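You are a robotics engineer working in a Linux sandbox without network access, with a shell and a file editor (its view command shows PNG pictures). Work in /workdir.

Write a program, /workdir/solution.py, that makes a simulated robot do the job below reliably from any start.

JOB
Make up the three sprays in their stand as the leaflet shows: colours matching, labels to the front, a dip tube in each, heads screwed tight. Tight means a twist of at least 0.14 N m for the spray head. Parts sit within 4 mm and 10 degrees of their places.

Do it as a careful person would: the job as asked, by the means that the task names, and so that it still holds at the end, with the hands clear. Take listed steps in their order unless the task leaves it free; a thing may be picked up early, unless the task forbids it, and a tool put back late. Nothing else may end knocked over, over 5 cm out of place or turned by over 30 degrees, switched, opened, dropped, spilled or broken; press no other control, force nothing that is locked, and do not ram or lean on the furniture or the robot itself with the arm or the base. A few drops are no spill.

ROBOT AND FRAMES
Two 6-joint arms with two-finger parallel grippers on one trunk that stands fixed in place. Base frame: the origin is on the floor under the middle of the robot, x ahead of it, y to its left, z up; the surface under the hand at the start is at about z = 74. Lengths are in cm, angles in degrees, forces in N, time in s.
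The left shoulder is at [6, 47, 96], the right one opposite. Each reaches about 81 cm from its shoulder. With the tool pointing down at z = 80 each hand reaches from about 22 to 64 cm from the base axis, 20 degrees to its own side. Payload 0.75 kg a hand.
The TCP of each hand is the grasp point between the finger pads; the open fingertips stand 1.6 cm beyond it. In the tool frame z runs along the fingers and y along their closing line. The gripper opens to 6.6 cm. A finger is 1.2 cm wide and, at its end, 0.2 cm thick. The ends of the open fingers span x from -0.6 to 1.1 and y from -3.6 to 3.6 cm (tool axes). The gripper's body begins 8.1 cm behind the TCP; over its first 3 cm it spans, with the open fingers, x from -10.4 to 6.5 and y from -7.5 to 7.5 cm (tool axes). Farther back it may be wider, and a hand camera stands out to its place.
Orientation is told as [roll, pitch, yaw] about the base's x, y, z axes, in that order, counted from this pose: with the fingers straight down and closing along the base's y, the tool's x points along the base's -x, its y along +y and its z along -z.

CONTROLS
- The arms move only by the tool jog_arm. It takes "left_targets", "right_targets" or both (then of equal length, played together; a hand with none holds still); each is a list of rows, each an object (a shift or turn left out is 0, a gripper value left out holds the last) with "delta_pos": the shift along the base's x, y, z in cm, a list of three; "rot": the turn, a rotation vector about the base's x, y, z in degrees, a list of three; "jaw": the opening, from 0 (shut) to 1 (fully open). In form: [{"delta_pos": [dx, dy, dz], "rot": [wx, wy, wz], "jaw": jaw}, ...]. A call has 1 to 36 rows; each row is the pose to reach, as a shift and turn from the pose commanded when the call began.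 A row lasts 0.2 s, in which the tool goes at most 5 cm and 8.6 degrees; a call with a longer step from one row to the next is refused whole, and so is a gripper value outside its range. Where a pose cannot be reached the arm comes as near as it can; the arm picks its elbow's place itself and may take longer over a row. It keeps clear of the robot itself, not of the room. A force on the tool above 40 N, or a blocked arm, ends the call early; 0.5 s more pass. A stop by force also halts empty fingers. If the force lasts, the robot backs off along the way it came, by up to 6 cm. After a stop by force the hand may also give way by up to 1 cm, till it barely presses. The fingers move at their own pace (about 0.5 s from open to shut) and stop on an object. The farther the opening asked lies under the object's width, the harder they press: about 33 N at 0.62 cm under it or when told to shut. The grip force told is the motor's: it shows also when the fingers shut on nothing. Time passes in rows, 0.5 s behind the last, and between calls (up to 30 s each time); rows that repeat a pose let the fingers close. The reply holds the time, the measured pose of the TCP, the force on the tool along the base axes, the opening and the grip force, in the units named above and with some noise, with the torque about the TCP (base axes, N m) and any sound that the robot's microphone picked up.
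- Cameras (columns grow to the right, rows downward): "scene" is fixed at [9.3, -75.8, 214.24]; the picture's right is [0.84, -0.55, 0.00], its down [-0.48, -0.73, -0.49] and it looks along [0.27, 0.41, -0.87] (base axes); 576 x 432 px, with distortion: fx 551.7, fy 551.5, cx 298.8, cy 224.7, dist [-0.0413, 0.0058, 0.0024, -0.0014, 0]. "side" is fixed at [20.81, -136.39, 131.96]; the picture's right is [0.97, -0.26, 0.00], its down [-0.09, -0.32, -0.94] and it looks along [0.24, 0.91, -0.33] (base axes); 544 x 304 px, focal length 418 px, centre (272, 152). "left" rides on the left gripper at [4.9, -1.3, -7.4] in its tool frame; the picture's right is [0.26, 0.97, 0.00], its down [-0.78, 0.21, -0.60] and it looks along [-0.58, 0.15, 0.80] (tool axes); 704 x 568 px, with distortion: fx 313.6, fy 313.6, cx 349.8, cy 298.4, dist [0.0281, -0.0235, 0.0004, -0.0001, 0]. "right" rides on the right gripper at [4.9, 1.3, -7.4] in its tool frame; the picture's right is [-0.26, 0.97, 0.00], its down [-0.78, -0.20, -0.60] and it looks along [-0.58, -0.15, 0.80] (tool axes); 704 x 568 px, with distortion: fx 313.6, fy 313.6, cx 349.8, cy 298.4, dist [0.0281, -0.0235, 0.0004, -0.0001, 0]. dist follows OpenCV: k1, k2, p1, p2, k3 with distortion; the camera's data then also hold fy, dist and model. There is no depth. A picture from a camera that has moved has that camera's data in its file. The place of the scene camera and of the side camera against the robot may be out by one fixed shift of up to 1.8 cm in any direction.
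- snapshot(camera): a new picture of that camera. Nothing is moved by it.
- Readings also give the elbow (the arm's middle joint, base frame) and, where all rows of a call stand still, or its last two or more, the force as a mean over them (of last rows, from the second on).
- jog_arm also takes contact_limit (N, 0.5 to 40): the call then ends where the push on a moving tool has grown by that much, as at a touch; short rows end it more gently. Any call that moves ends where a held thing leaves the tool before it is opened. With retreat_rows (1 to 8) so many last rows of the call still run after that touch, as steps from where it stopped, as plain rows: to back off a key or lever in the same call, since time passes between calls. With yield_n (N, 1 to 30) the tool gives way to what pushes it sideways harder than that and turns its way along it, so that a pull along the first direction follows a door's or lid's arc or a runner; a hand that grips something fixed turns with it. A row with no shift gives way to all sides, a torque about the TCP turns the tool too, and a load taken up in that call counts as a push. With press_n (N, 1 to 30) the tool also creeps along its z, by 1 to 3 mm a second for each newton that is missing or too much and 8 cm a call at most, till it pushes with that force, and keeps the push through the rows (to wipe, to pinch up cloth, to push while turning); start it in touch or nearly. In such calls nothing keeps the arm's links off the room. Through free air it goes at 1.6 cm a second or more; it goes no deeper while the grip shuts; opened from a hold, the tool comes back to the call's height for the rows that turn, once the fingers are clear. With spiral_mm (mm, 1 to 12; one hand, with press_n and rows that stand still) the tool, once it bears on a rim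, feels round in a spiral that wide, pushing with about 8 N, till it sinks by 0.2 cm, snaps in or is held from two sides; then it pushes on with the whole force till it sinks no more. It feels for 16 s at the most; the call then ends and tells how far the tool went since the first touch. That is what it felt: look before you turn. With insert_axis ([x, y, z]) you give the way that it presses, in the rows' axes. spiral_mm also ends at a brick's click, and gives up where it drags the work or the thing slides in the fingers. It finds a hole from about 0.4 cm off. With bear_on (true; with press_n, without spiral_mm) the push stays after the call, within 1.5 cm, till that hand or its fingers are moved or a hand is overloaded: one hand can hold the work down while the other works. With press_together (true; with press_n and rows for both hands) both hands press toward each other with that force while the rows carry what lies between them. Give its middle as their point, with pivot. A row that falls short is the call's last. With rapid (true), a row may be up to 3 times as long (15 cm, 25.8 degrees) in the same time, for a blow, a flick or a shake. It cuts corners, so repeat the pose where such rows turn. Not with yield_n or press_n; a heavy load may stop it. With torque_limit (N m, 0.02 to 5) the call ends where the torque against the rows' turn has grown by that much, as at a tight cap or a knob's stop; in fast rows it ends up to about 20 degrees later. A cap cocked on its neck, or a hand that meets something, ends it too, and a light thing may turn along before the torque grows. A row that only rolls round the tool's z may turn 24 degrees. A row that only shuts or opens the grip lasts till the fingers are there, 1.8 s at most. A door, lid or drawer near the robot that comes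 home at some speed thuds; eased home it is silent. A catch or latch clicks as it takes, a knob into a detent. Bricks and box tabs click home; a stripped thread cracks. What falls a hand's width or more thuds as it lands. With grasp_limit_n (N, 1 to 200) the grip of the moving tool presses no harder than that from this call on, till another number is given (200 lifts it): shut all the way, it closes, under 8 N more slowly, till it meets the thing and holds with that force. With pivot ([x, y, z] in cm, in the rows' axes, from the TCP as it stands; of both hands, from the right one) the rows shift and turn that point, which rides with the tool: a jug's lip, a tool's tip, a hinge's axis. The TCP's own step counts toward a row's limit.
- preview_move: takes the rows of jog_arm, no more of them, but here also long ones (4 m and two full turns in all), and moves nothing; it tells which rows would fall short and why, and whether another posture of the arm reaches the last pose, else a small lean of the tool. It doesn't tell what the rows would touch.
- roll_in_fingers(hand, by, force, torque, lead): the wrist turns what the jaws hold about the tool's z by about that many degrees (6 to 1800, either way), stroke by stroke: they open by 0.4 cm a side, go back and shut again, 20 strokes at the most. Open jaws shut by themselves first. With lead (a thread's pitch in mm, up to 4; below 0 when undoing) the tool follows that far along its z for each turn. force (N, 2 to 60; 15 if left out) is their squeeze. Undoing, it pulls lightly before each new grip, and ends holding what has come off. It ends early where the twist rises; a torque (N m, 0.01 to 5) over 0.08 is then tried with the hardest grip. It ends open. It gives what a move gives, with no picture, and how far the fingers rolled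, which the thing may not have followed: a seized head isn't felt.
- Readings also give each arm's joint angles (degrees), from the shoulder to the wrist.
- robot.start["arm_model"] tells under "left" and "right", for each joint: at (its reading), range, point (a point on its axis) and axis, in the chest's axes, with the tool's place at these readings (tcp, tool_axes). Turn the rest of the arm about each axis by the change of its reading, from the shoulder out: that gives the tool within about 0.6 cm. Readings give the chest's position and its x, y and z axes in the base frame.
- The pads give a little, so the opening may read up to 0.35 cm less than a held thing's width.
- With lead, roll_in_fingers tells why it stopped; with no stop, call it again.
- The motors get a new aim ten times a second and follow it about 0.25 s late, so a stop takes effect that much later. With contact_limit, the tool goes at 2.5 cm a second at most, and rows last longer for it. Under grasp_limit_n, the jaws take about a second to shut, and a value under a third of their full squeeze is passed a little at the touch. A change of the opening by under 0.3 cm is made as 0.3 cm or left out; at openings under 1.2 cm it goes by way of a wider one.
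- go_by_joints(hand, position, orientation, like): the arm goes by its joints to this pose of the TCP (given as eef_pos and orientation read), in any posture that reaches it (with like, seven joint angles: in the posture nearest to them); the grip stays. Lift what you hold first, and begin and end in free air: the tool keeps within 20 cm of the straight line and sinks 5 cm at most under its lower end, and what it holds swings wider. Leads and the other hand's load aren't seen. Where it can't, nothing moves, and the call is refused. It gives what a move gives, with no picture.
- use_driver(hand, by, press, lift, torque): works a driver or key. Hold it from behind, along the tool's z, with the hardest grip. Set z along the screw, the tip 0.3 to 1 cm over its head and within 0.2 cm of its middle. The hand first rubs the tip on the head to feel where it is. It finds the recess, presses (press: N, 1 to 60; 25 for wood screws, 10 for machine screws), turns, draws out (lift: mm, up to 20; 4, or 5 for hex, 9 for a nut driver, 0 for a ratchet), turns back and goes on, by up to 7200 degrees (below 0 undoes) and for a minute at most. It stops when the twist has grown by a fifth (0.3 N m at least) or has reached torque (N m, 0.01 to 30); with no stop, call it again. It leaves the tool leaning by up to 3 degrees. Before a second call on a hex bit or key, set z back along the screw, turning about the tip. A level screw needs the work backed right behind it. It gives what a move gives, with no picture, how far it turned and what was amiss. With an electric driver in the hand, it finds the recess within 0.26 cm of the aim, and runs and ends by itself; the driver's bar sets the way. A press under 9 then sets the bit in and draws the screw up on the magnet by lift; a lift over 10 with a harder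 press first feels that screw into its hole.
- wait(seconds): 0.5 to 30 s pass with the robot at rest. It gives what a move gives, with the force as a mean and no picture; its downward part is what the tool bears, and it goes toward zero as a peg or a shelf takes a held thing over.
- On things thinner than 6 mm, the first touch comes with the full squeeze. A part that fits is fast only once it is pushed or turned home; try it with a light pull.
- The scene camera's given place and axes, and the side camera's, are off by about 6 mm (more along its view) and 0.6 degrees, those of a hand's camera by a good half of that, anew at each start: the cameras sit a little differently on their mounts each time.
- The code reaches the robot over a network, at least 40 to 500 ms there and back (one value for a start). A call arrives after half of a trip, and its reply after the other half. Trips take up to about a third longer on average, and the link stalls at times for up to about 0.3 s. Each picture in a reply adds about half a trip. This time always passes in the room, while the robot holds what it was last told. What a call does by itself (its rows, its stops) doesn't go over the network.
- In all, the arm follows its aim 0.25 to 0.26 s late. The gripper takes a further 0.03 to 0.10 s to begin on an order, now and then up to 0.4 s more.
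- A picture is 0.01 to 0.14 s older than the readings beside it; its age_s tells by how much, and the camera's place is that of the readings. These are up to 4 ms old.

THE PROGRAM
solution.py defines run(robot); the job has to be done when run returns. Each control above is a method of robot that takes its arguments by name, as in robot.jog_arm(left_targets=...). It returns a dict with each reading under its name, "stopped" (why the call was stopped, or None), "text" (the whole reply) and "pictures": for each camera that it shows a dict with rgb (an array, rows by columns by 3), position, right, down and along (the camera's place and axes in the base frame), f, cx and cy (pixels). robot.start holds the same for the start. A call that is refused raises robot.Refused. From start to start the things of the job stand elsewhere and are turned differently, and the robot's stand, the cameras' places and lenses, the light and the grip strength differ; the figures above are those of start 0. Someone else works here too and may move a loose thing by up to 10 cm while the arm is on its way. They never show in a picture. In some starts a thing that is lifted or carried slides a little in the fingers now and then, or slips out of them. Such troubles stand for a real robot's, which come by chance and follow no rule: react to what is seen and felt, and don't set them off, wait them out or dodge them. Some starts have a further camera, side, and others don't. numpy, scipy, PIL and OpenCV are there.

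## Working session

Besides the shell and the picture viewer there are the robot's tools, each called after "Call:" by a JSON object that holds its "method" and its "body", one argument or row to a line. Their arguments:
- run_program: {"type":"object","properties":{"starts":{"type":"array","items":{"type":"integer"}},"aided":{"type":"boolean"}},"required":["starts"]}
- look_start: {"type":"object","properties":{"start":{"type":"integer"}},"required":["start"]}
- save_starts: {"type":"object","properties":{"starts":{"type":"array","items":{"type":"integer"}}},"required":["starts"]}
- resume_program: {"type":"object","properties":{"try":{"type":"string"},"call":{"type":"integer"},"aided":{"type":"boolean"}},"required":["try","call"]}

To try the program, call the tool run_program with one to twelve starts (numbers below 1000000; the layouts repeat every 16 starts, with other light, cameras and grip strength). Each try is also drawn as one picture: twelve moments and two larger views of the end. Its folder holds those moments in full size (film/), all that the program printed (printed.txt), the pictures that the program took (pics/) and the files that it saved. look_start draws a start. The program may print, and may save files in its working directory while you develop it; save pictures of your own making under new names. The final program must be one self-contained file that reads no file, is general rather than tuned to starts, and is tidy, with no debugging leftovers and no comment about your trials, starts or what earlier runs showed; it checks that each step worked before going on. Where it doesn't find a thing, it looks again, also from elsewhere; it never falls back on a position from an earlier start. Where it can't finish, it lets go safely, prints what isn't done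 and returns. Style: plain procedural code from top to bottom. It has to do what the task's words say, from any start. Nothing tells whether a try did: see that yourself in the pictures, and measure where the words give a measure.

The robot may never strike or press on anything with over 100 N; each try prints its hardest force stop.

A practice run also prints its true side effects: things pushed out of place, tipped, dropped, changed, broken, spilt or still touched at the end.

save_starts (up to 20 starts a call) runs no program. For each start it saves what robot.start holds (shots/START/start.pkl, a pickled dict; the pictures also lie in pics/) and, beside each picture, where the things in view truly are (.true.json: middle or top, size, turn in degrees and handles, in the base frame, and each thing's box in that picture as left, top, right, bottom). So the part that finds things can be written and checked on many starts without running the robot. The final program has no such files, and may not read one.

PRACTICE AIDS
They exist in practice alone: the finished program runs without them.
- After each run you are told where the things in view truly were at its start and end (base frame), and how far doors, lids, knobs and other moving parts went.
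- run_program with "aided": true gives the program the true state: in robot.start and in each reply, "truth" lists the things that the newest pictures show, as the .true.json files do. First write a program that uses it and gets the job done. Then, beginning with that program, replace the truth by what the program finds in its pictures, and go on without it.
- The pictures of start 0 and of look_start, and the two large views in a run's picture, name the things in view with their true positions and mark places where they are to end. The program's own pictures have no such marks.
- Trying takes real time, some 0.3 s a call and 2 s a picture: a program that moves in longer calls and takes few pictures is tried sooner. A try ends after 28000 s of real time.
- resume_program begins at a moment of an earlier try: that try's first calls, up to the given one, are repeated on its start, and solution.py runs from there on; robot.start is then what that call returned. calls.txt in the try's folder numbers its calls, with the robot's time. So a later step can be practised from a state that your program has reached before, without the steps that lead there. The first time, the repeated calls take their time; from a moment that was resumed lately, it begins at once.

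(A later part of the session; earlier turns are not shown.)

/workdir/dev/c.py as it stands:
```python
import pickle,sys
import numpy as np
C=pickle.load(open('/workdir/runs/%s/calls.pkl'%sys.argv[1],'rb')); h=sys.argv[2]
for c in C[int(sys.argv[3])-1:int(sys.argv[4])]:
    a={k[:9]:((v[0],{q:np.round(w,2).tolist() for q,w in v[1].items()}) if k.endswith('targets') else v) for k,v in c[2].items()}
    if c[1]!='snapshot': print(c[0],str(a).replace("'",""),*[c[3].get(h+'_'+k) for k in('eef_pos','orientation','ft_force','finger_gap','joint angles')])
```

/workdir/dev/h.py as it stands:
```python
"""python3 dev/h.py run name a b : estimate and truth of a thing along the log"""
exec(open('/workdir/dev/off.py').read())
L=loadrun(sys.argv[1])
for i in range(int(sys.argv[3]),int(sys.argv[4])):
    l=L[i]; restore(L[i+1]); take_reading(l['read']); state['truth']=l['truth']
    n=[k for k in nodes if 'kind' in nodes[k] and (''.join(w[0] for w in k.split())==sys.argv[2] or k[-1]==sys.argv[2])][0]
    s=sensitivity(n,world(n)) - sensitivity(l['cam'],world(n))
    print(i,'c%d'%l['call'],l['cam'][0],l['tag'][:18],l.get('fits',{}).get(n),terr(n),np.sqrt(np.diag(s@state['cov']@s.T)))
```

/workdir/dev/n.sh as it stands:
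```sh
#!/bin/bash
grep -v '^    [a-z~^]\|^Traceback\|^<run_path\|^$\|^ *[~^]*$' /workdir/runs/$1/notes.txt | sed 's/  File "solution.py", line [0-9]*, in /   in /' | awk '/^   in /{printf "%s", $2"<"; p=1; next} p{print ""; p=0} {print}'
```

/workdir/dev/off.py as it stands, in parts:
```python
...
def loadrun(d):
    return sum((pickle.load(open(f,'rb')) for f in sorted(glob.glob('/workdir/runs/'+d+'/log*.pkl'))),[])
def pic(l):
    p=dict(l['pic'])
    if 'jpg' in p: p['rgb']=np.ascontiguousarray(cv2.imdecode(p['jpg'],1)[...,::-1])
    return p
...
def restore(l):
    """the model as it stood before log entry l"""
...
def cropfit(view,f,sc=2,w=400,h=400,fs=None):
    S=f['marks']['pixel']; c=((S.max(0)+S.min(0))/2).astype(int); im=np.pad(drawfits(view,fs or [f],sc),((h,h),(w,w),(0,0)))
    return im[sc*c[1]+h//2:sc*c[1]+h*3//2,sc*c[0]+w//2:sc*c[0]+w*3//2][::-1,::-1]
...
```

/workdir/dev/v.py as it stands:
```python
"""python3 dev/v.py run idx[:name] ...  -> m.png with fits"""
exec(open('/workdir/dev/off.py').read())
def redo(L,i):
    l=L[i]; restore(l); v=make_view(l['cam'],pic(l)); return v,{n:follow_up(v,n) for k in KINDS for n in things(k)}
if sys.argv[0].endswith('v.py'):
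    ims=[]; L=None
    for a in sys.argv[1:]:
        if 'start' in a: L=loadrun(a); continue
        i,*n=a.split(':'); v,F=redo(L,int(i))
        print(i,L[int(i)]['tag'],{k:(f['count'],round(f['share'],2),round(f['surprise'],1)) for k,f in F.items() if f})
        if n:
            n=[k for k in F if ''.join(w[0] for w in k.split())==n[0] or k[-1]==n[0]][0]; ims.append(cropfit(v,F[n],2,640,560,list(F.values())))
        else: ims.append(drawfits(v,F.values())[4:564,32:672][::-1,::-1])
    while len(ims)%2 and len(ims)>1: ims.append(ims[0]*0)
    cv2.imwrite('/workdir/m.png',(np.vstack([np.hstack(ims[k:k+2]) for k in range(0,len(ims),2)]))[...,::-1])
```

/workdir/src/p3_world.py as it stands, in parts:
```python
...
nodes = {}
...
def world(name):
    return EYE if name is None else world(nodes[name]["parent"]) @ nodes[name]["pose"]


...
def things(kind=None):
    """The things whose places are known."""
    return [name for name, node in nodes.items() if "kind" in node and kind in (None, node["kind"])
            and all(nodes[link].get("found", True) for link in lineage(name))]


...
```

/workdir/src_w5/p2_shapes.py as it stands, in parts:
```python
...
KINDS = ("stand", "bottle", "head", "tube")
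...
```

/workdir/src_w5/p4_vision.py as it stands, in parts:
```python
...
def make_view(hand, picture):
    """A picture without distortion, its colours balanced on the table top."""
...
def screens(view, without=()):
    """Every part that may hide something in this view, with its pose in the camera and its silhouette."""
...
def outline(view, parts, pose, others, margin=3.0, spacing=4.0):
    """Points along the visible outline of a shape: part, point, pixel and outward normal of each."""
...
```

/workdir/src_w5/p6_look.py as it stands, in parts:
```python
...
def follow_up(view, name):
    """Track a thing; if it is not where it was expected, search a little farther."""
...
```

```bash
cd /workdir; python3 dev/h.py 021_start62 bb 137 156 | cut -c1-200;  python3 dev/h.py 021_start62 s 144 146 | cut -c1-200; python3 dev/c.py 021_start62 left 486 522 | grep -v seconds | cut -c1-250; python3 dev/v.py 021_start62 144:bb 145:bb 154:bb 155:bb
```

```text
137 c468 l aim<grasp<pick (71, 0.87, 0.9) true [35.3, 19.7, 81.9] y-13.0 t0 z[74.8, 89.0] | est-true [ 0.48  0.18 -0.1 ] y0.9 t0.2 [1.53 0.55 1.85 0.16 0.41 0.17]
138 c472 l pick (50, 0.66, 1.0) true [35.2, 19.7, 86.4] y-14.0 t0 z[79.3, 93.5] | est-true [ 0.49  0.27 -0.23] y1.5 t0.8 [1.03 0.36 1.79 0.09 0.24 0.14]
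139 c475 l lower<place (50, 0.68, 0.5) true [25.5, -6.9, 87.0] y-18.0 t1 z[79.9, 94.1] | est-true [ 0.63  0.23 -0.11] y1.2 t0.4 [3.14 1.1  2.32 0.3  0.83 0.33]
140 c478 r aim<lower<place (90, 0.82, 1.6) true [25.4, -6.9, 87.0] y-18.0 t1 z[79.9, 94.2] | est-true [ 0.71  0.69 -0.51] y0.9 t2.7 [1.59 0.48 1.99 0.07 0.21 0.12]
141 c480 l aim<lower<place (36, 0.72, 0.7) true [25.4, -6.9, 87.0] y-18.0 t1 z[79.9, 94.2] | est-true [ 0.68  0.68 -0.52] y1.0 t2.7 [0.84 0.49 1.98 0.09 0.2  0.13]
142 c483 r aim<lower<place (92, 0.87, 0.5) true [25.7, -7.4, 87.6] y-18.0 t3 z[80.3, 94.8] | est-true [ 0.62  0.76 -0.58] y1.1 t0.4 [0.78 0.38 1.78 0.06 0.14 0.08]
143 c485 l aim<lower<place (35, 0.83, 0.4) true [25.7, -7.4, 87.6] y-18.0 t3 z[80.3, 94.8] | est-true [ 0.61  0.77 -0.59] y1.1 t0.4 [0.68 0.44 1.78 0.08 0.15 0.1 ]
144 c488 r aim<lower<place (98, 0.82, 0.4) true [25.5, -7.3, 86.6] y-18.0 t4 z[79.4, 93.9] | est-true [ 0.63  0.73 -0.58] y0.9 t0.2 [0.7  0.35 1.62 0.05 0.12 0.08]
145 c490 l aim<lower<place (34, 0.88, 0.4) true [25.5, -7.3, 86.6] y-18.0 t4 z[79.4, 93.9] | est-true [ 0.62  0.73 -0.6 ] y0.8 t0.1 [3.06 1.11 2.2  0.31 0.83 0.31]
146 c495 r aim<lower<place (96, 0.81, 1.5) true [25.5, -7.7, 87.3] y-18.0 t2 z[80.1, 94.5] | est-true [ 0.69  0.96 -0.63] y0.5 t0.6 [1.59 0.46 1.89 0.06 0.23 0.13]
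147 c497 l aim<lower<place (30, 0.93, 1.0) true [25.5, -7.7, 87.3] y-18.0 t2 z[80.1, 94.5] | est-true [ 0.68  0.89 -0.66] y0.6 t1.7 [0.86 0.49 1.88 0.09 0.21 0.13]
148 c500 r aim<lower<place (100, 0.78, 0.8) true [25.5, -7.5, 86.7] y-17.0 t4 z[79.5, 93.9] | est-true [ 0.65  0.89 -0.71] y0.1 t0.3 [0.8  0.37 1.69 0.05 0.15 0.1 ]
149 c502 l aim<lower<place (29, 0.97, 0.4) true [25.5, -7.5, 86.7] y-17.0 t4 z[79.5, 93.9] | est-true [ 0.64  0.87 -0.73] y0.2 t0.3 [3.07 1.13 2.25 0.31 0.84 0.32]
150 c507 r aim<lower<place (95, 0.84, 1.0) true [25.6, -7.9, 87.6] y-17.0 t3 z[80.4, 94.9] | est-true [ 0.73  0.92 -0.63] y-0.0 t1.3 [1.59 0.47 1.95 0.06 0.22 0.12]
151 c509 l aim<lower<place (35, 0.69, 1.1) true [25.6, -7.9, 87.6] y-17.0 t3 z[80.4, 94.9] | est-true [ 0.72  0.84 -0.67] y0.0 t2.0 [0.84 0.5  1.94 0.09 0.2  0.13]
152 c512 r aim<lower<place (90, 0.89, 0.7) true [25.6, -7.5, 87.6] y-16.0 t5 z[80.3, 94.9] | est-true [ 0.65  0.78 -0.66] y-0.9 t0.0 [0.78 0.37 1.73 0.05 0.15 0.09]
153 c514 l aim<lower<place (33, 0.73, 0.3) true [25.6, -7.6, 87.6] y-16.0 t5 z[80.3, 94.9] | est-true [ 0.64  0.87 -0.67] y-0.9 t0.1 [0.67 0.45 1.74 0.08 0.15 0.11]
154 c517 r aim<lower<place (107, 0.73, 0.7) true [25.5, -7.5, 86.6] y-16.0 t5 z[79.3, 93.8] | est-true [ 0.73  0.88 -0.74] y-0.7 t0.3 [0.68 0.35 1.6  0.05 0.12 0.08]
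155 c519 l aim<lower<place (41, 0.59, 0.1) true [25.5, -7.5, 86.6] y-16.0 t5 z[79.3, 93.8] | est-true [ 0.78  0.84 -0.85] y-0.7 t0.3 [0.51 0.32 1.58 0.06 0.12 0.09]
144 c488 r aim<lower<place (122, 0.91, 0.3) true [36.3, -10.1, 76.1] y-17.0 t0 z[74.0, 78.2] | est-true [0.56 0.18 0.02] y-0.0 t0.1 [0.19 0.16 0.16 0.04 0.05 0.05]
145 c490 l aim<lower<place (248, 0.52, 0.4) true [36.3, -10.1, 76.1] y-17.0 t0 z[74.0, 78.2] | est-true [0.56 0.18 0.02] y-0.0 t0.1 [0.24 0.25 0.23 0.09 0.09 0.09]
486 {left_targ: (1, {delta_pos: [-0.09, -0.03, -1.97], rot: [0.72, 0.77, -0.17]})} [25.73, -6.36, 93.58] [-1.5, 9.4, 68.2] [5.3, -14.9, 3.0] 2.28 [67.8, 41.1, 0.0, 51.5, 5.6, 79.6, 135.4]
491 {left_targ: (3, {delta_pos: [-0.36, -0.16, -3.44], rot: [1.23, 0.44, -0.33]})} [25.7, -6.62, 92.07] [-1.9, 10.5, 67.9] [6.3, -12.4, 16.1] 2.3 [67.8, 41.0, 0.0, 54.8, 6.2, 75.3, 134.7]
492 {left_targ: (2, {delta_pos: [0.12, 0.04, -1.41], rot: [0.16, -0.28, 0.31]})} [25.63, -6.87, 92.04] [-3.0, 11.6, 67.8] [3.8, -7.8, 21.4] 2.34 [67.9, 40.2, 0.0, 56.5, 6.2, 72.9, 134.7]
493 {left_targ: (3, {delta_pos: [0.05, -0.51, 7.07], rot: [-5.06, -1.56, 0.13]})} [25.7, -6.8, 94.1] [-3.1, 11.4, 67.8] [-0.8, 0.5, -5.7] 2.3 [67.9, 39.6, 0.0, 53.6, 5.9, 76.5, 135.1]
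498 {left_targ: (1, {delta_pos: [0.22, 0.5, -1.17], rot: [-1.37, 1.14, 0.11]})} [25.78, -6.42, 93.47] [-2.8, 13.2, 68.4] [9.2, -20.3, 0.6] 2.3 [67.2, 38.0, 0.0, 58.0, 7.5, 72.8, 134.3]
503 {left_targ: (2, {delta_pos: [-0.31, -0.04, -4.37], rot: [1.93, 0.74, -0.58]})} [25.69, -6.56, 91.97] [-3.3, 14.2, 67.6] [4.9, -8.4, 11.1] 2.3 [67.1, 37.9, 0.0, 61.2, 8.3, 68.7, 132.9]
504 {left_targ: (2, {delta_pos: [-0.0, 0.0, -1.41], rot: [0.16, -0.23, 0.16]})} [25.67, -6.95, 91.96] [-4.5, 15.5, 67.6] [5.2, -10.1, 20.5] 2.34 [67.3, 37.3, 0.0, 62.5, 8.4, 66.1, 133.1]
505 {left_targ: (3, {delta_pos: [0.13, -0.61, 7.08], rot: [-5.0, -1.63, 0.3]})} [25.68, -6.88, 94.32] [-4.6, 15.5, 67.6] [-0.6, 1.4, -6.8] 2.3 [67.3, 36.3, 0.0, 59.8, 8.1, 69.8, 133.6]
510 {left_targ: (1, {delta_pos: [0.16, 0.77, -0.47], rot: [-1.07, 1.9, -0.27]})} [25.83, -6.4, 94.27] [-3.7, 17.2, 67.9] [8.3, -19.0, 1.6] 2.3 [66.3, 35.0, 0.0, 62.4, 10.4, 68.2, 132.0]
515 {left_targ: (1, {delta_pos: [-0.07, 0.07, -1.17], rot: [0.01, 0.12, -0.22]})} [25.71, -6.27, 93.31] [-3.8, 17.5, 67.8] [6.8, -18.5, 1.4] 2.3 [66.2, 34.8, 0.0, 64.7, 10.8, 65.8, 131.4]
520 {left_targ: (2, {delta_pos: [-0.4, -0.08, -3.97], rot: [2.13, 1.0, -0.63]})} [25.6, -6.25, 91.91] [-3.7, 17.6, 67.1] [0.8, -0.1, 7.0] 2.3 [66.3, 35.3, 0.0, 66.6, 11.3, 63.6, 130.2]
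521 {left_targ: (2, {delta_pos: [0.36, 0.13, -1.4], rot: [-0.01, 0.03, 0.33]})} [25.67, -6.69, 91.89] [-4.4, 19.4, 67.2] [3.8, -9.4, 19.8] 2.34 [66.1, 35.1, 0.0, 67.4, 12.4, 61.3, 129.6]
522 {left_targ: (3, {delta_pos: [0.07, -0.51, 7.05], rot: [-4.36, -1.37, 0.21]})} [25.74, -6.62, 94.29] [-4.2, 19.0, 67.1] [-0.8, 0.6, -6.9] 2.32 [66.0, 34.3, 0.0, 64.0, 11.9, 65.9, 130.4]
144 aim<lower<place {'stand': (122, np.float64(0.89), 0.2), 'blue bottle': (98, np.float64(0.82), 0.4), 'green bottle': (69, np.float64(0.86), 0.4), 'pink bottle': (51, np.float64(0.9), 0.3), 'green head': (31, np.float64(0.81), 0.4), 'dip tube 1': (33, np.float64(0.22), 0.0), 'dip tube 2': (15, np.float64(0.24), 0.1), 'dip tube 3': (31, np.float64(0.06), 0.0)}
145 aim<lower<place {'stand': (249, np.float64(0.51), 0.4), 'blue bottle': (34, np.float64(0.79), 0.3), 'green bottle': (72, np.float64(0.99), 0.3)}
154 aim<lower<place {'stand': (120, np.float64(0.87), 0.3), 'blue bottle': (107, np.float64(0.73), 0.7), 'green bottle': (69, np.float64(0.83), 0.3), 'pink bottle': (50, np.float64(0.98), 0.3), 'green head': (31, np.float64(0.81), 0.2), 'dip tube 1': (33, np.float64(0.17), 0.0), 'dip tube 2': (11, np.float64(0.0), 0.0), 'dip tube 3': (31, np.float64(0.12), 0.0)}
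155 aim<lower<place {'stand': (192, np.float64(0.64), 1.1), 'blue bottle': (41, np.float64(0.59), 0.1), 'green bottle': (88, np.float64(0.99), 0.8)}
```

View /workdir/m.png

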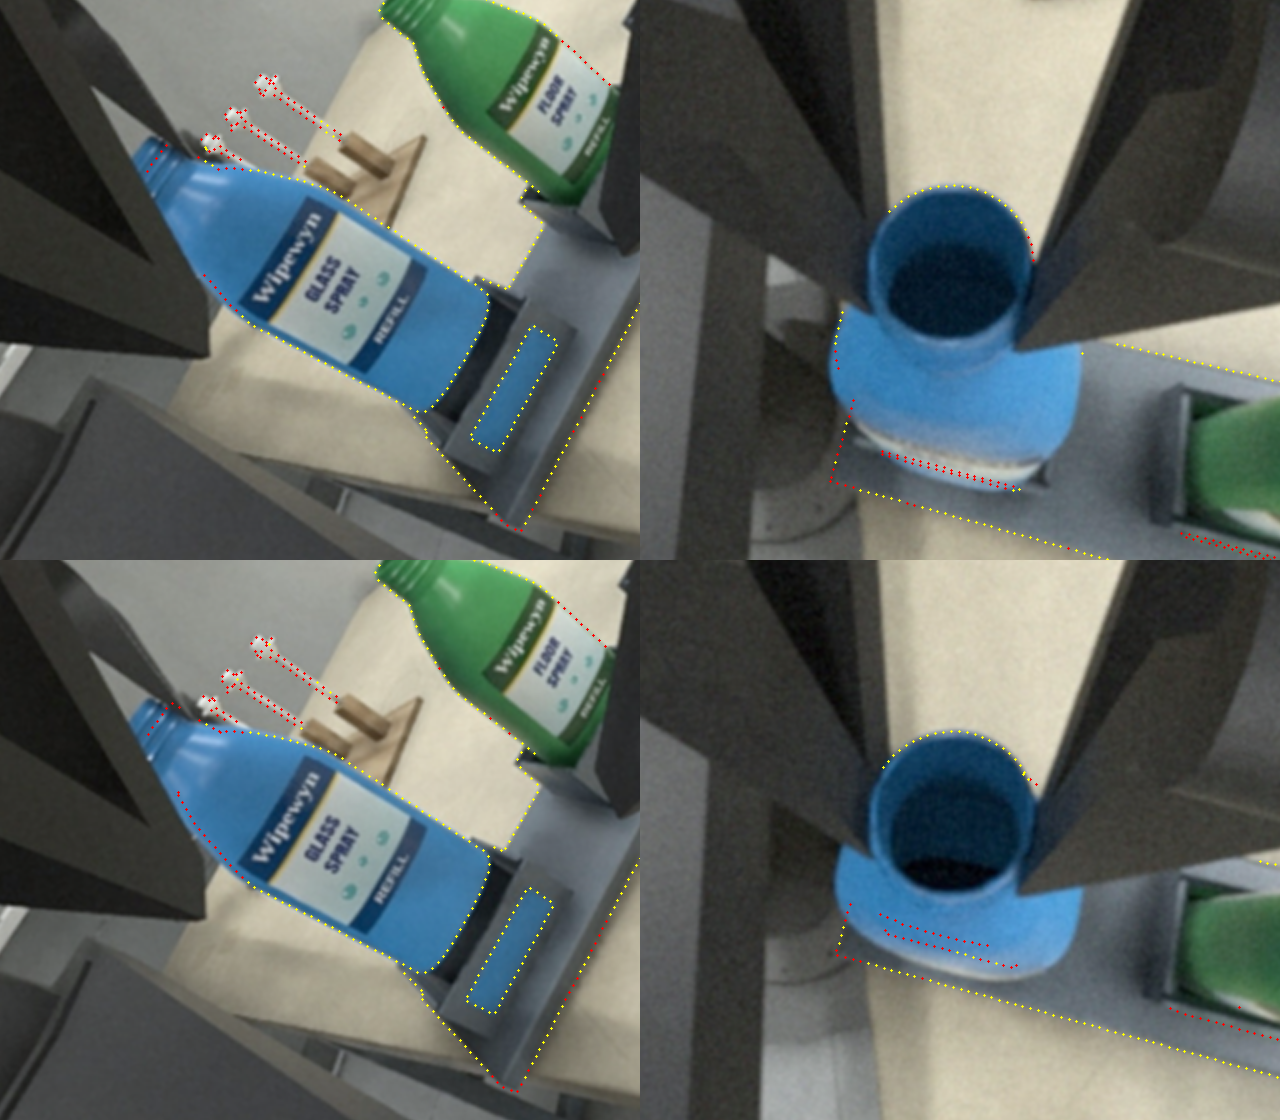

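```bash
cd /workdir; cat > dev/p.py <<'E'
"""python3 dev/p.py run idx:name ... prior outline (left) and fit (right)"""
exec(open('/workdir/dev/off.py').read())
ims=[]
for a in sys.argv[1:]:
    if 'start' in a: L=loadrun(a); continue
    i,n=a.split(':'); l=L[int(i)]; restore(l); v=make_view(l['cam'],pic(l))
    n=[k for k in things() if ''.join(w[0] for w in k.split())==n or k[-1]==n][0]
    for k in [x for kind in KINDS for x in things(kind)]:
        if k==n: break
        follow_up(v,k)
    m=outline(v,nodes[n]['parts'],inv(world(v['camera']))@world(n),screens(v,[n])); m={'marks':m,'hits':np.zeros(len(m['pixel']),bool)}
    f=follow_up(v,n); print({k:f[k] for k in f if k in('count','good','share','surprise','step','weakest')})
    ims+=[cropfit(v,m,2,640,560),cropfit(v,m,2,640,560,[f])]
cv2.imwrite('/workdir/m.png',(np.vstack([np.hstack(ims[k:k+2]) for k in range(0,len(ims),2)]))[...,::-1])
E
python3 dev/p.py 021_start62 140:bb; dev/n.sh 021_start67 | head -70 | cut -c1-190
```

```text
{'step': array([ 2.65,  0.1 , -0.11, -0.15,  0.86, -0.4 ]), 'count': 90, 'good': np.int64(74), 'share': np.float64(0.8222222222222222), 'surprise': 1.603897157690044}
c27 t42 pull right 1 11 [50.56 -2.77] to [ 33.24 -12.77] yaw -87 cost 10.5 left 0.0 tilt 30
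   #8 c30 r aim<grasp<pull<draw_stand_closer: s(383 0.73 0.7)
   #9 c33 r aim<grasp<pull<draw_stand_closer: s(298 0.84 1.0)
c36 t82 pulled [-1.29  0.1  -0.  ] [19.4, 10.4, -8.2] 4.93 None
c37 t84 pulled [-0.22  0.38 -0.  ] [19.4, 4.4, -8.1] 4.93 None
   #10 c43 r pull<draw_stand_closer: s(291 0.78 3.3)
c43 t93 carry pink bottle left bottle to None [48. -2.] cost 8.4 tilt 22
   #11 c47 l aim<grasp<pick: s(89 0.83 0.8) bb(54 0.52 0.5) gb(100 0.99 0.7) pb(55 1.00 1.1) dt1(78 0.99 0.9) dt2(59 0.78 0.8)
   #12 c50 l aim<grasp<pick: s(59 0.78 0.3) bb(63 0.46 0.3) gb(107 0.99 0.6) pb(78 0.97 0.4) dt1(56 0.80 0.4) dt2(74 0.75 1.0)
   #13 c54 l pick: s(121 0.83 0.6) bb(72 0.82 0.5) gb(52 1.00 0.3) pb(60 0.78 1.1) dt1(67 0.98 0.5) dt2(82 0.92 1.0) dt3(18 0.56 0.7)
   #14 c58 l lower<place: s(121 0.96 1.1) pb(59 0.76 0.4)
   #15 c61 r aim<lower<place: s(126 0.96 0.3) bb(44 0.61 0.9) gb(32 0.88 0.8) pb(59 0.98 0.4)
   #16 c63 l aim<lower<place: s(121 0.95 0.4) pb(60 0.75 0.4)
   #17 c66 r aim<lower<place: s(126 0.98 0.3) bb(44 0.66 0.2) gb(32 0.91 0.3) pb(60 1.00 0.4)
   #18 c68 l aim<lower<place: s(130 0.95 0.8) pb(60 0.78 0.2)
   #19 c72 r lower<place: s(127 0.98 0.4) bb(44 0.59 0.1) gb(33 0.88 0.2) pb(67 0.99 1.5)
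   #20 c74 l lower<place: s(119 0.92 1.0) pb(66 0.80 0.4)
c74 t156 lowered pink bottle [ 0.68 -0.28  0.08  0.36 -0.18 -0.02]
        true [48.1, -2.1, 81.1] y30.0 t1 z[74.0, 88.3] | est-true [ 0.32  0.03 -0.02] y0.1 t0.7
   #21 c79 l place: s(147 0.97 1.4) pb(50 0.98 0.7)
c79 t162 placed pink bottle [-0.15 -0.11  0.47  0.1  -0.24 -0.  ]
        true [47.9, -2.1, 81.1] y30.0 t0 z[74.0, 88.2] | est-true [ 0.28 -0.05 -0.  ] y0.5 t0.2
c79 t162 carry pink bottle right bottle to stand [11.2  0. ] cost 1.1 tilt 15
   #22 c83 r aim<grasp<pick: s(165 0.96 1.2) bb(46 0.63 0.4) pb(52 1.00 0.7)
   #23 c86 r aim<grasp<pick: s(182 0.80 0.7) bb(54 0.69 0.6) pb(83 0.96 0.5)
   #24 c90 r pick: s(62 1.00 0.6) bb(43 0.65 0.8) pb(63 0.73 1.5)
   #25 c93 r lower<place: s(156 0.81 0.8) bb(24 1.00 0.6) pb(62 0.79 0.7) gh(105 0.99 1.0)
   #26 c96 l aim<lower<place: s(145 0.76 1.2) pb(51 0.67 0.5) gh(48 0.95 1.1) ph(16 0.94 0.4)
   #27 c98 r aim<lower<place: s(146 0.80 0.3) bb(24 1.00 0.2) pb(65 0.71 0.9) gh(106 0.99 0.6)
   #28 c102 l aim<lower<place: s(144 0.76 1.4) pb(51 0.69 0.5) gh(48 0.99 0.6) ph(16 1.00 0.4)
   #29 c104 r aim<lower<place: s(158 0.82 0.7) bb(24 1.00 0.4) pb(57 0.74 0.4) gh(73 0.99 0.4)
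   #30 c109 l lower<place: s(145 0.72 1.1) pb(27 0.81 0.2) gh(48 0.99 0.5) ph(16 1.00 0.3)
   #31 c111 r lower<place: s(186 0.78 1.4) pb(61 0.74 0.9) gh(61 0.97 0.6)
c111 t214 lowered pink bottle [-0.02  0.27 -0.18 -0.18  0.21 -0.22]
        true [33.1, -22.3, 82.3] y-91.0 t0 z[75.2, 89.4] | est-true [ 0.46  0.06 -0.21] y0.0 t0.3
   #32 c116 r place: s(264 0.78 0.6) bb(33 0.91 0.6) pb(38 1.00 0.4) gh(68 0.97 0.3)
c116 t220 placed pink bottle [ 0.06 -0.02 -0.16 -0.06  0.07 -0.01]
        true [32.9, -22.3, 82.3] y-91.0 t0 z[75.2, 89.4] | est-true [ 0.51 -0.01  0.  ] y0.0 t0.1
c116 t220 carry green bottle left body to None [30. 31.] cost 23.0 tilt 90
   #33 c120 l aim<grasp<pick: bb(34 0.68 1.4) gb(212 0.95 1.4) dt1(12 0.50 0.2)
   #34 c123 l aim<grasp<pick: bb(34 0.68 0.4) gb(208 0.98 1.0) dt1(13 0.38 0.1)
   #35 c128 l aim<grasp<pick: bb(25 0.68 0.2) gb(268 0.81 1.1)
   #36 c133 l aim<grasp<pick: bb(35 0.63 0.7) gb(250 0.88 0.7)
   #37 c138 l aim<grasp<pick: bb(26 0.69 0.6) gb(267 0.82 0.6)
   #38 c143 l aim<grasp<pick: bb(37 0.59 0.3) gb(247 0.88 0.3)
   #39 c150 l pick: bb(34 0.68 0.5) gb(263 0.65 1.5) dt1(19 0.77 0.1)
   #40 c153 l lower<place: gb(263 0.65 0.6)
   #41 c156 r aim<lower<place: s(84 0.76 1.6) bb(37 1.00 1.1) gb(48 0.69 0.7) dt1(31 0.00 0.0)
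   #42 c158 l aim<lower<place: gb(261 0.72 1.3)
   #43 c161 r aim<lower<place: s(83 0.76 0.8) bb(37 1.00 0.5) gb(49 0.69 0.2) dt1(31 0.00 0.0)
   #44 c163 l aim<lower<place: gb(262 0.73 0.7)
   #45 c167 r lower<place: s(83 0.76 0.6) bb(37 1.00 0.4) gb(59 0.81 0.9) dt1(31 0.00 0.0)
   #46 c169 l lower<place: gb(267 0.66 2.0)
c169 t290 lowered green bottle [-0.25  0.28  0.89 -0.22  0.08  0.3 ]
        true [30.1, 23.5, 75.9] y179.0 t90 z[73.9, 77.9] | est-true [ 0.08  0.1  -0.12] y0.7 t90.3
   #47 c174 l place: gb(213 0.94 0.9)
c174 t296 placed green bottle [ 0.05  0.32 -0.05 -0.36 -0.02  0.41]
        true [30.1, 23.5, 75.9] y179.0 t90 z[73.8, 77.9] | est-true [ 0.22 -0.01  0.01] y0.7 t89.9
c174 t296 carry green bottle left bottle to None [ 44. -10.] cost 10.5 tilt 45
   #48 c178 l aim<grasp<pick: gb(72 0.93 0.4)
   #49 c181 l aim<grasp<pick: gb(68 0.91 1.0)
   #50 c185 l pick: gb(31 0.97 0.8)
c186 t318 STOP stopped in row 9 (left hand): the held thing left the tool; the commanded pose is now the measured one
c186 t322 TROUBLE the left hand was stopped on its way
work<next_step<carry<place<lower<travel<
c213 t364 TROUBLE the green bottle is not to be seen
work<next_step<
c240 t408 TROUBLE the green bottle is not to be seen
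work<next_step<
c267 t453 TROUBLE the green bottle is not to be seen
```

View /workdir/m.png

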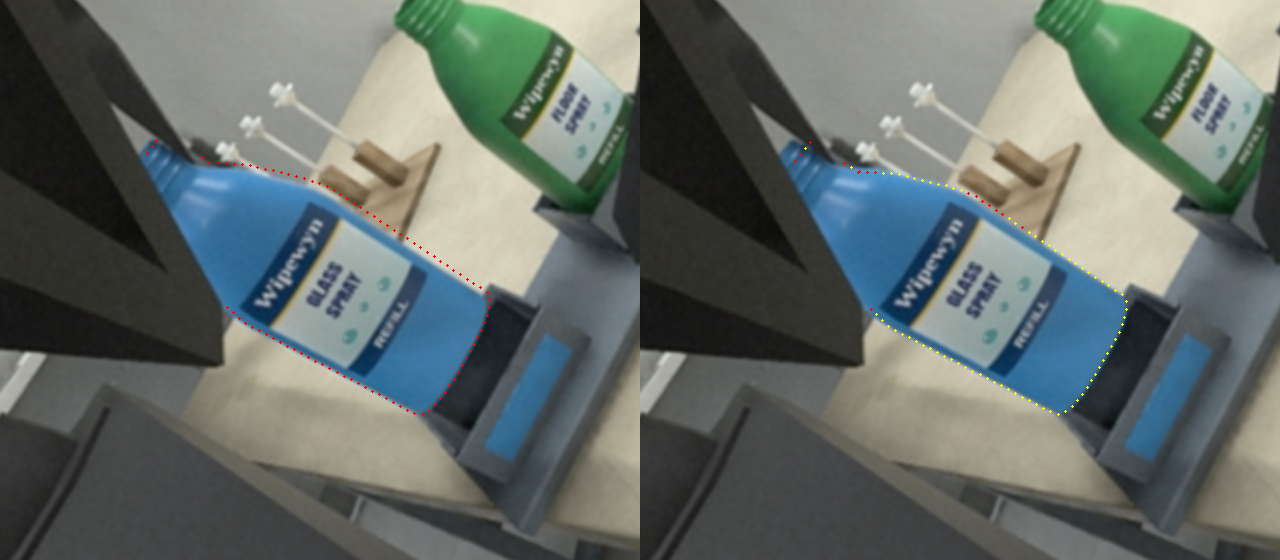

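```bash
cd /workdir; dev/n.sh 021_start73 | grep -B24 -A22 -m1 "did not stay" | cut -c1-190; echo ======; dev/n.sh 021_start89 | grep -B18 -A75 -m1 "TROUBLE" | cut -c1-190
```

```text
   #138 c495 l aim<grasp<pick: s(82 0.90 0.6) gb(14 1.00 0.4) pb(32 0.94 0.5) dt2(42 1.00 0.6)
   #139 c499 l aim<grasp<pick: s(80 0.74 0.7) dt2(55 1.00 0.5)
   #140 c503 l pick: s(37 0.81 0.5) pb(17 0.94 0.3) dt2(27 0.92 0.2)
   #141 c507 l lower<place: s(142 0.82 0.6) gb(36 1.00 0.1) dt1(54 0.85 0.4) dt2(28 0.86 0.3)
   #142 c510 r aim<lower<place: s(107 0.85 1.5) gb(58 1.00 0.7) pb(82 0.80 0.6) dt1(34 0.64 0.2) dt2(86 0.72 1.6)
   #143 c512 l aim<lower<place: s(133 0.83 0.3) gb(36 1.00 0.1) dt1(54 0.86 0.3) dt2(50 0.31 0.8)
   #144 c515 r aim<lower<place: s(106 0.93 0.5) gb(58 1.00 0.3) pb(82 0.80 0.3) dt1(34 0.64 0.1) dt2(89 0.54 0.7)
   #145 c517 l aim<lower<place: s(120 0.88 0.4) gb(21 1.00 0.2) dt1(53 0.95 0.2) dt2(41 0.78 1.4)
   #146 c520 r aim<lower<place: s(106 0.95 0.5) gb(58 1.00 0.3) pb(82 0.80 0.2) dt1(33 0.62 0.1) dt2(87 0.53 0.7)
   #147 c522 l aim<lower<place: s(124 0.93 0.3) gb(26 1.00 0.1) dt1(52 0.95 0.4) dt2(41 0.78 0.3)
   #148 c525 r aim<lower<place: s(107 0.93 0.5) gb(59 1.00 0.3) pb(78 0.79 0.2) dt1(33 0.62 0.1) dt2(96 0.56 0.9)
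   #149 c527 l aim<lower<place: s(127 0.91 0.8) gb(27 1.00 0.2) dt1(54 0.96 0.3) dt2(41 0.76 0.4)
c529 t812 RETRY dip tube 2 1.176778648423081 1.1
   #150 c532 r aim<lower<place: s(107 0.92 0.5) gb(58 1.00 0.3) pb(83 0.81 0.8) dt1(33 0.60 0.1) dt2(82 0.39 1.8)
   #151 c534 l aim<lower<place: s(126 0.92 0.5) gb(37 1.00 0.2) dt1(50 0.95 0.3) dt2(39 0.63 0.4)
   #152 c537 r aim<lower<place: s(107 0.93 0.5) gb(58 1.00 0.2) pb(80 0.80 0.7) dt1(33 0.60 0.1) dt2(88 0.47 2.0)
   #153 c539 l aim<lower<place: s(128 0.91 0.6) gb(29 1.00 0.2) dt1(54 0.98 0.2) dt2(38 0.62 0.1)
   #154 c544 r lower<place: s(107 0.93 0.7) gb(58 1.00 0.5) pb(71 0.73 1.4) dt1(32 0.64 0.2) dt2(17 0.69 1.1)
   #155 c546 l lower<place: s(138 0.89 0.6) pb(25 0.88 0.5) dt1(17 0.90 0.3) dt2(24 0.00 0.0)
c546 t833 lowered dip tube 2 [ 0.97 -0.31  0.24  0.16  0.07  0.13]
        true [34.6, 3.6, 87.4] y-14.0 t66 z[82.9, 91.8] | est-true [ 0.18 -5.92 -3.93] y-8.8 t1.1
   #156 c551 l place: s(151 0.86 0.4) pb(23 1.00 0.6) dt1(41 0.94 0.7) dt2(43 0.00 0.0)
c551 t840 placed dip tube 2 [ 0.06  0.01  0.27  0.04 -0.01  0.  ]
        true [33.4, 5.8, 74.8] y-125.0 t85 z[72.8, 76.8] | est-true [ 1.32 -8.06  8.54] y102.3 t0.2
c551 t840 TROUBLE the dip tube 2 did not stay in its place
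work<next_step<carry<place<
c578 t885 carry dip tube 1 right tube to green bottle [0. 0.] cost 13.8 tilt -45
   #165 c581 r aim<grasp<pick: dt1(118 0.94 0.5)
   #166 c584 r aim<grasp<pick: dt1(120 0.95 1.9)
   #167 c589 r aim<grasp<pick: dt1(154 0.82 0.9)
   #168 c594 r aim<grasp<pick: dt1(160 0.77 0.5)
   #169 c599 r aim<grasp<pick: dt1(152 0.80 0.7)
   #170 c604 r aim<grasp<pick: dt1(158 0.77 1.2)
   #171 c609 r pick: dt1(135 0.88 1.3)
   #172 c612 r lower<place: bb(23 0.83 0.4) bh(46 0.94 0.3) gh(37 1.00 0.2) ph(71 0.96 0.1) dt1(137 0.62 0.5) dt3(26 0.96 0.4)
   #173 c615 l aim<lower<place: s(129 0.92 0.8) bb(43 1.00 0.6) gb(70 0.83 0.2) pb(66 0.95 0.7) bh(20 0.86 0.2) gh(34 0.90 0.2) ph(33 0.91 0.1) dt1(109 0.14 0.4) dt2(46 0.77 0.5) dt3(22 0.87
   #174 c617 r aim<lower<place: bb(22 0.86 0.3) bh(45 0.93 0.7) gh(37 1.00 0.5) ph(71 0.98 0.7) dt1(141 0.64 0.7) dt3(27 0.94 0.3)
   #175 c620 l aim<lower<place: s(145 0.93 0.4) bb(46 0.96 0.3) gb(69 0.83 0.2) pb(66 0.95 0.4) bh(19 0.91 0.0) gh(29 0.85 0.1) ph(40 0.87 0.1) dt1(124 0.15 1.1) dt2(45 0.77 0.2) dt3(22 0.90
   #176 c622 r aim<lower<place: bb(28 0.86 0.2) bh(44 0.94 0.1) gh(34 0.97 0.1) ph(66 0.96 0.1) dt1(141 0.64 0.2) dt3(25 0.94 0.2)
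   #177 c625 l aim<lower<place: s(143 0.93 0.4) bb(46 0.96 0.2) gb(70 0.83 0.1) pb(66 0.94 0.3) bh(19 0.91 0.0) gh(27 0.88 0.1) ph(40 0.89 0.0) dt1(131 0.25 1.4) dt2(45 0.80 0.1) dt3(22 0.87
   #178 c627 r aim<lower<place: s(14 1.00 0.1) bb(21 0.81 0.1) bh(43 0.93 0.6) gh(39 0.97 0.3) ph(68 0.96 0.3) dt1(139 0.72 0.7) dt3(24 0.93 0.2)
   #179 c632 l lower<place: s(145 0.94 0.3) bb(47 0.87 0.2) gb(64 0.77 0.3) pb(66 0.95 0.2) bh(19 0.91 0.0) gh(12 1.00 0.0) ph(40 0.89 0.1) dt2(44 0.78 0.1) dt3(22 0.90 0.1)
   #180 c634 r lower<place: s(47 1.00 0.6) bb(16 0.88 0.1) gb(95 0.96 0.6) bh(32 0.97 0.2) gh(40 1.00 0.2) ph(57 0.96 0.2) dt1(24 0.40 0.2)
c634 t954 lowered dip tube 1 [-0.41  0.44  0.25 -0.34 -0.12 -0.01]
        true [41.5, -11.1, 83.4] y20.0 t0 z[76.2, 90.6] | est-true [ 0.13 -0.3  -0.07] y107.7 t0.6
   #181 c639 r place: s(45 1.00 0.5) bb(30 0.93 0.3) gb(67 0.96 0.4) bh(29 0.95 0.2) gh(69 0.96 0.2) ph(56 0.92 0.2) dt1(37 0.88 0.5) dt3(21 0.50 0.1)
c639 t960 placed dip tube 1 [-0.09  0.09  0.02 -0.02  0.04  0.  ]
======
   #145 c529 r aim<lower<place: s(173 0.75 0.5) bb(19 0.84 0.4) gb(21 0.90 0.1) gh(30 0.97 0.2) dt1(59 0.97 0.7) dt2(53 0.91 0.3) dt3(21 0.86 0.1)
   #146 c532 l aim<lower<place: s(147 0.87 0.6) bb(28 1.00 0.6) gb(56 0.98 0.3) pb(56 0.98 0.7) bh(18 0.91 0.1) gh(60 0.93 0.4) ph(34 1.00 0.1) dt2(82 0.05 0.2) dt3(17 0.45 0.2)
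   #147 c534 r aim<lower<place: s(180 0.72 0.1) bb(20 0.70 0.2) gb(23 1.00 0.3) gh(28 0.96 0.2) dt1(63 0.98 0.6) dt2(52 0.89 0.2) dt3(23 0.90 0.1)
   #148 c539 l lower<place: s(147 0.88 0.5) bb(28 1.00 0.7) gb(49 0.88 0.7) pb(55 0.98 0.6) bh(18 0.91 0.0) gh(60 0.92 0.3) ph(34 1.00 0.1) dt3(17 0.45 0.1)
   #149 c541 r lower<place: s(182 0.77 0.4) bb(12 0.92 0.0) gb(43 0.79 0.6) dt1(14 0.83 0.0)
c541 t854 lowered dip tube 2 [-0.25  0.38  0.38 -0.09 -0.07 -0.13]
        true [41.4, -11.8, 83.2] y109.0 t0 z[76.0, 90.4] | est-true [-0.08 -0.12  0.02] y26.3 t0.7
   #150 c546 r place: s(199 0.80 0.6) gb(31 0.90 0.7) pb(24 0.96 0.4) dt1(41 0.96 0.1) dt2(43 1.00 0.5)
c546 t860 placed dip tube 2 [ 0.02 -0.05  0.18 -0.02 -0.01  0.01]
        true [41.5, -11.9, 83.4] y125.0 t0 z[76.2, 90.6] | est-true [-0.21 -0.03 -0.04] y10.0 t0.2
c546 t860 carry dip tube 1 left tube to pink bottle [0. 0.] cost 8.2 tilt -30
   #151 c550 l aim<grasp<pick: s(103 0.94 0.4) bb(23 1.00 0.6) gb(35 0.49 1.0) dt1(94 0.86 0.9)
   #152 c553 l aim<grasp<pick: s(63 0.94 1.2) bb(26 0.88 0.2) gb(24 0.00 0.0) dt1(123 0.81 0.6)
   #153 c558 l aim<grasp<pick: s(120 0.88 0.3) bb(25 0.88 0.6) gb(26 0.04 0.2) dt1(121 0.82 0.4)
   #154 c562 l pick: s(91 0.95 0.3) bb(51 0.94 0.8) gb(36 0.61 1.6) dt1(140 0.75 1.8) dt3(27 0.96 0.5)
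   #155 c565 l lower<place: s(112 0.77 0.3) bb(24 0.83 0.6) gb(28 0.86 0.3) pb(14 1.00 0.5) dt1(135 0.95 0.8) dt2(26 0.94 0.4) dt3(20 0.97 0.3)
   #156 c568 r aim<lower<place: s(112 0.92 0.9) gb(65 1.00 1.2) pb(82 0.79 0.5) dt1(66 0.81 2.0)
   #157 c570 l aim<lower<place: s(111 0.75 0.4) bb(24 0.83 0.4) gb(28 0.86 0.2) pb(18 0.83 0.4) dt1(104 0.48 1.9) dt2(26 0.94 0.3) dt3(20 0.92 0.3)
c570 t899 TROUBLE the way is out of the left arm's reach
place<lower<aim<settle<slide<follow<
c597 t944 carry dip tube 1 left tube to pink bottle [0. 0.] cost 1.0 tilt -15
   #166 c601 l lower<place: s(154 0.71 0.6) pb(32 0.91 0.2) dt1(68 0.57 1.9)
   #167 c604 r aim<lower<place: s(64 0.95 0.6) bb(18 1.00 0.5) gb(62 0.98 1.2) pb(67 0.84 0.3) dt1(192 0.14 0.4) dt2(31 0.89 0.5)
   #168 c606 l aim<lower<place: s(151 0.73 0.4) gb(14 0.21 0.1) pb(32 0.94 0.2) dt1(71 0.63 0.6)
   #169 c609 r aim<lower<place: s(65 0.94 1.8) bb(17 1.00 0.9) gb(63 0.94 1.0) pb(67 0.84 1.2) dt1(206 0.04 0.3) dt2(31 0.87 1.0)
   #170 c611 l aim<lower<place: s(161 0.68 1.3) gb(20 0.75 0.4) pb(36 0.97 0.4) dt1(69 0.69 0.2)
   #171 c614 r aim<lower<place: s(64 0.97 1.2) bb(18 1.00 0.5) gb(63 0.95 0.8) pb(64 0.83 0.7) dt1(188 0.07 0.3) dt2(31 0.87 0.6)
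   #172 c616 l aim<lower<place: s(157 0.72 1.1) gb(20 0.80 0.2) pb(40 0.95 0.3) dt1(68 0.70 0.1)
c618 t979 RETRY dip tube 1 2.359098010724068 1.12
   #173 c621 r aim<lower<place: s(64 0.97 0.8) bb(18 1.00 0.4) gb(63 0.97 0.6) pb(67 0.84 0.6) dt1(200 0.04 0.3) dt2(31 0.89 0.4)
   #174 c623 l aim<lower<place: s(154 0.73 0.6) gb(21 0.95 0.4) pb(46 0.91 0.2) dt1(67 0.67 0.7)
   #175 c626 r aim<lower<place: s(64 0.98 0.6) bb(18 1.00 0.3) gb(63 0.98 0.5) pb(67 0.84 0.5) dt1(201 0.16 1.3) dt2(31 0.91 0.3)
   #176 c628 l aim<lower<place: s(144 0.78 1.8) gb(12 0.83 0.2) pb(37 0.97 0.7) dt1(82 0.62 0.3)
   #177 c632 r aim<lower<place: s(64 0.98 0.5) bb(18 1.00 0.2) gb(63 0.95 0.4) pb(63 0.83 0.3) dt1(189 0.17 0.9) dt2(31 0.91 0.3)
   #178 c634 l aim<lower<place: s(159 0.72 0.3) gb(12 0.75 0.2) pb(39 0.95 0.4) dt1(80 0.61 0.2)
c636 t1001 RETRY dip tube 1 1.0182049810009914 1.12
   #179 c639 r aim<lower<place: s(63 0.98 0.4) bb(18 1.00 0.3) gb(63 1.00 0.2) pb(65 0.83 1.6) dt1(198 0.04 0.3) dt2(31 0.95 0.3)
   #180 c641 l aim<lower<place: s(153 0.74 0.6) gb(18 0.94 0.3) pb(43 0.91 0.9) dt1(79 0.66 0.5)
   #181 c644 r aim<lower<place: s(64 0.98 0.3) bb(18 1.00 0.2) gb(63 1.00 0.2) pb(67 0.84 1.4) dt1(200 0.04 0.6) dt2(31 0.91 0.2)
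   #182 c646 l aim<lower<place: s(156 0.72 0.3) gb(19 0.95 0.3) pb(47 0.96 0.3) dt1(71 0.70 0.1)
   #183 c649 r aim<lower<place: s(65 0.97 0.3) bb(18 1.00 0.2) gb(63 1.00 0.2) pb(64 0.83 1.3) dt1(193 0.05 0.1) dt2(31 0.91 0.3)
   #184 c651 l aim<lower<place: s(155 0.73 0.3) gb(12 0.92 0.1) pb(42 0.93 0.5) dt1(83 0.59 0.3)
c653 t1023 RETRY dip tube 1 1.3276175825006362 1.12
c654 t1026 TROUBLE the dip tube 1 did not go into its seat
work<next_step<carry<place<lower<
c681 t1071 carry dip tube 1 left tube to pink bottle [0. 0.] cost 5.7 tilt -22
   #193 c685 l lower<place: s(139 0.60 0.9) bb(23 0.87 0.5) gb(25 0.80 0.3) pb(37 0.97 0.7) bh(15 0.97 0.2) ph(12 1.00 0.1) dt1(154 0.81 1.7) dt2(21 0.95 0.3) dt3(16 0.97 0.1)
   #194 c688 r aim<lower<place: s(93 0.92 1.0) gb(20 0.95 0.1) pb(67 0.82 0.2) dt1(148 0.46 0.7) dt2(32 0.88 0.2)
   #195 c690 l aim<lower<place: s(143 0.62 0.2) bb(22 0.91 0.2) gb(24 0.88 0.1) pb(36 1.00 0.2) dt1(158 0.83 0.8) dt2(21 0.95 0.2) dt3(16 0.97 0.1)
   #196 c693 r aim<lower<place: s(93 0.92 0.3) gb(20 0.95 0.1) pb(67 0.54 0.6) dt1(131 0.56 0.6) dt2(32 0.90 0.2)
   #197 c695 l aim<lower<place: s(114 0.77 0.6) bb(24 0.92 0.2) gb(31 0.87 0.2) pb(12 0.33 0.0) dt1(154 0.80 0.4) dt2(26 0.94 0.2) dt3(18 0.91 0.2)
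c695 t1096 TROUBLE the pink bottle is not where it was
work<next_step<carry<place<lower<aim<
c710 t1120 STOP stopped in row 9 (left hand): the held thing left the tool; the commanded pose is now the measured one
c710 t1120 SOUND heard: thud, thud, thud
c710 t1124 TROUBLE the left hand was stopped on its way
work<survey<park<travel<
c737 t1167 TROUBLE the dip tube 1 is not to be seen
work<next_step<
c764 t1210 TROUBLE the dip tube 1 is not to be seen
work<next_step<
c791 t1255 TROUBLE the dip tube 1 is not to be seen
work<next_step<
c818 t1298 TROUBLE the dip tube 1 is not to be seen
work<next_step<
c845 t1344 TROUBLE the dip tube 1 is not to be seen
work<next_step<
c872 t1390 TROUBLE the dip tube 1 is not to be seen
work<next_step<
c899 t1432 TROUBLE the dip tube 1 is not to be seen
work<next_step<
c926 t1474 TROUBLE the dip tube 1 is not to be seen
work<next_step<
c953 t1516 TROUBLE the dip tube 1 is not to be seen
work<next_step<
c980 t1559 TROUBLE the dip tube 1 is not to be seen
work<next_step<
c1007 t1603 TROUBLE the dip tube 1 is not to be seen
work<next_step<
c1034 t1645 TROUBLE the dip tube 1 is not to be seen
work<next_step<
```

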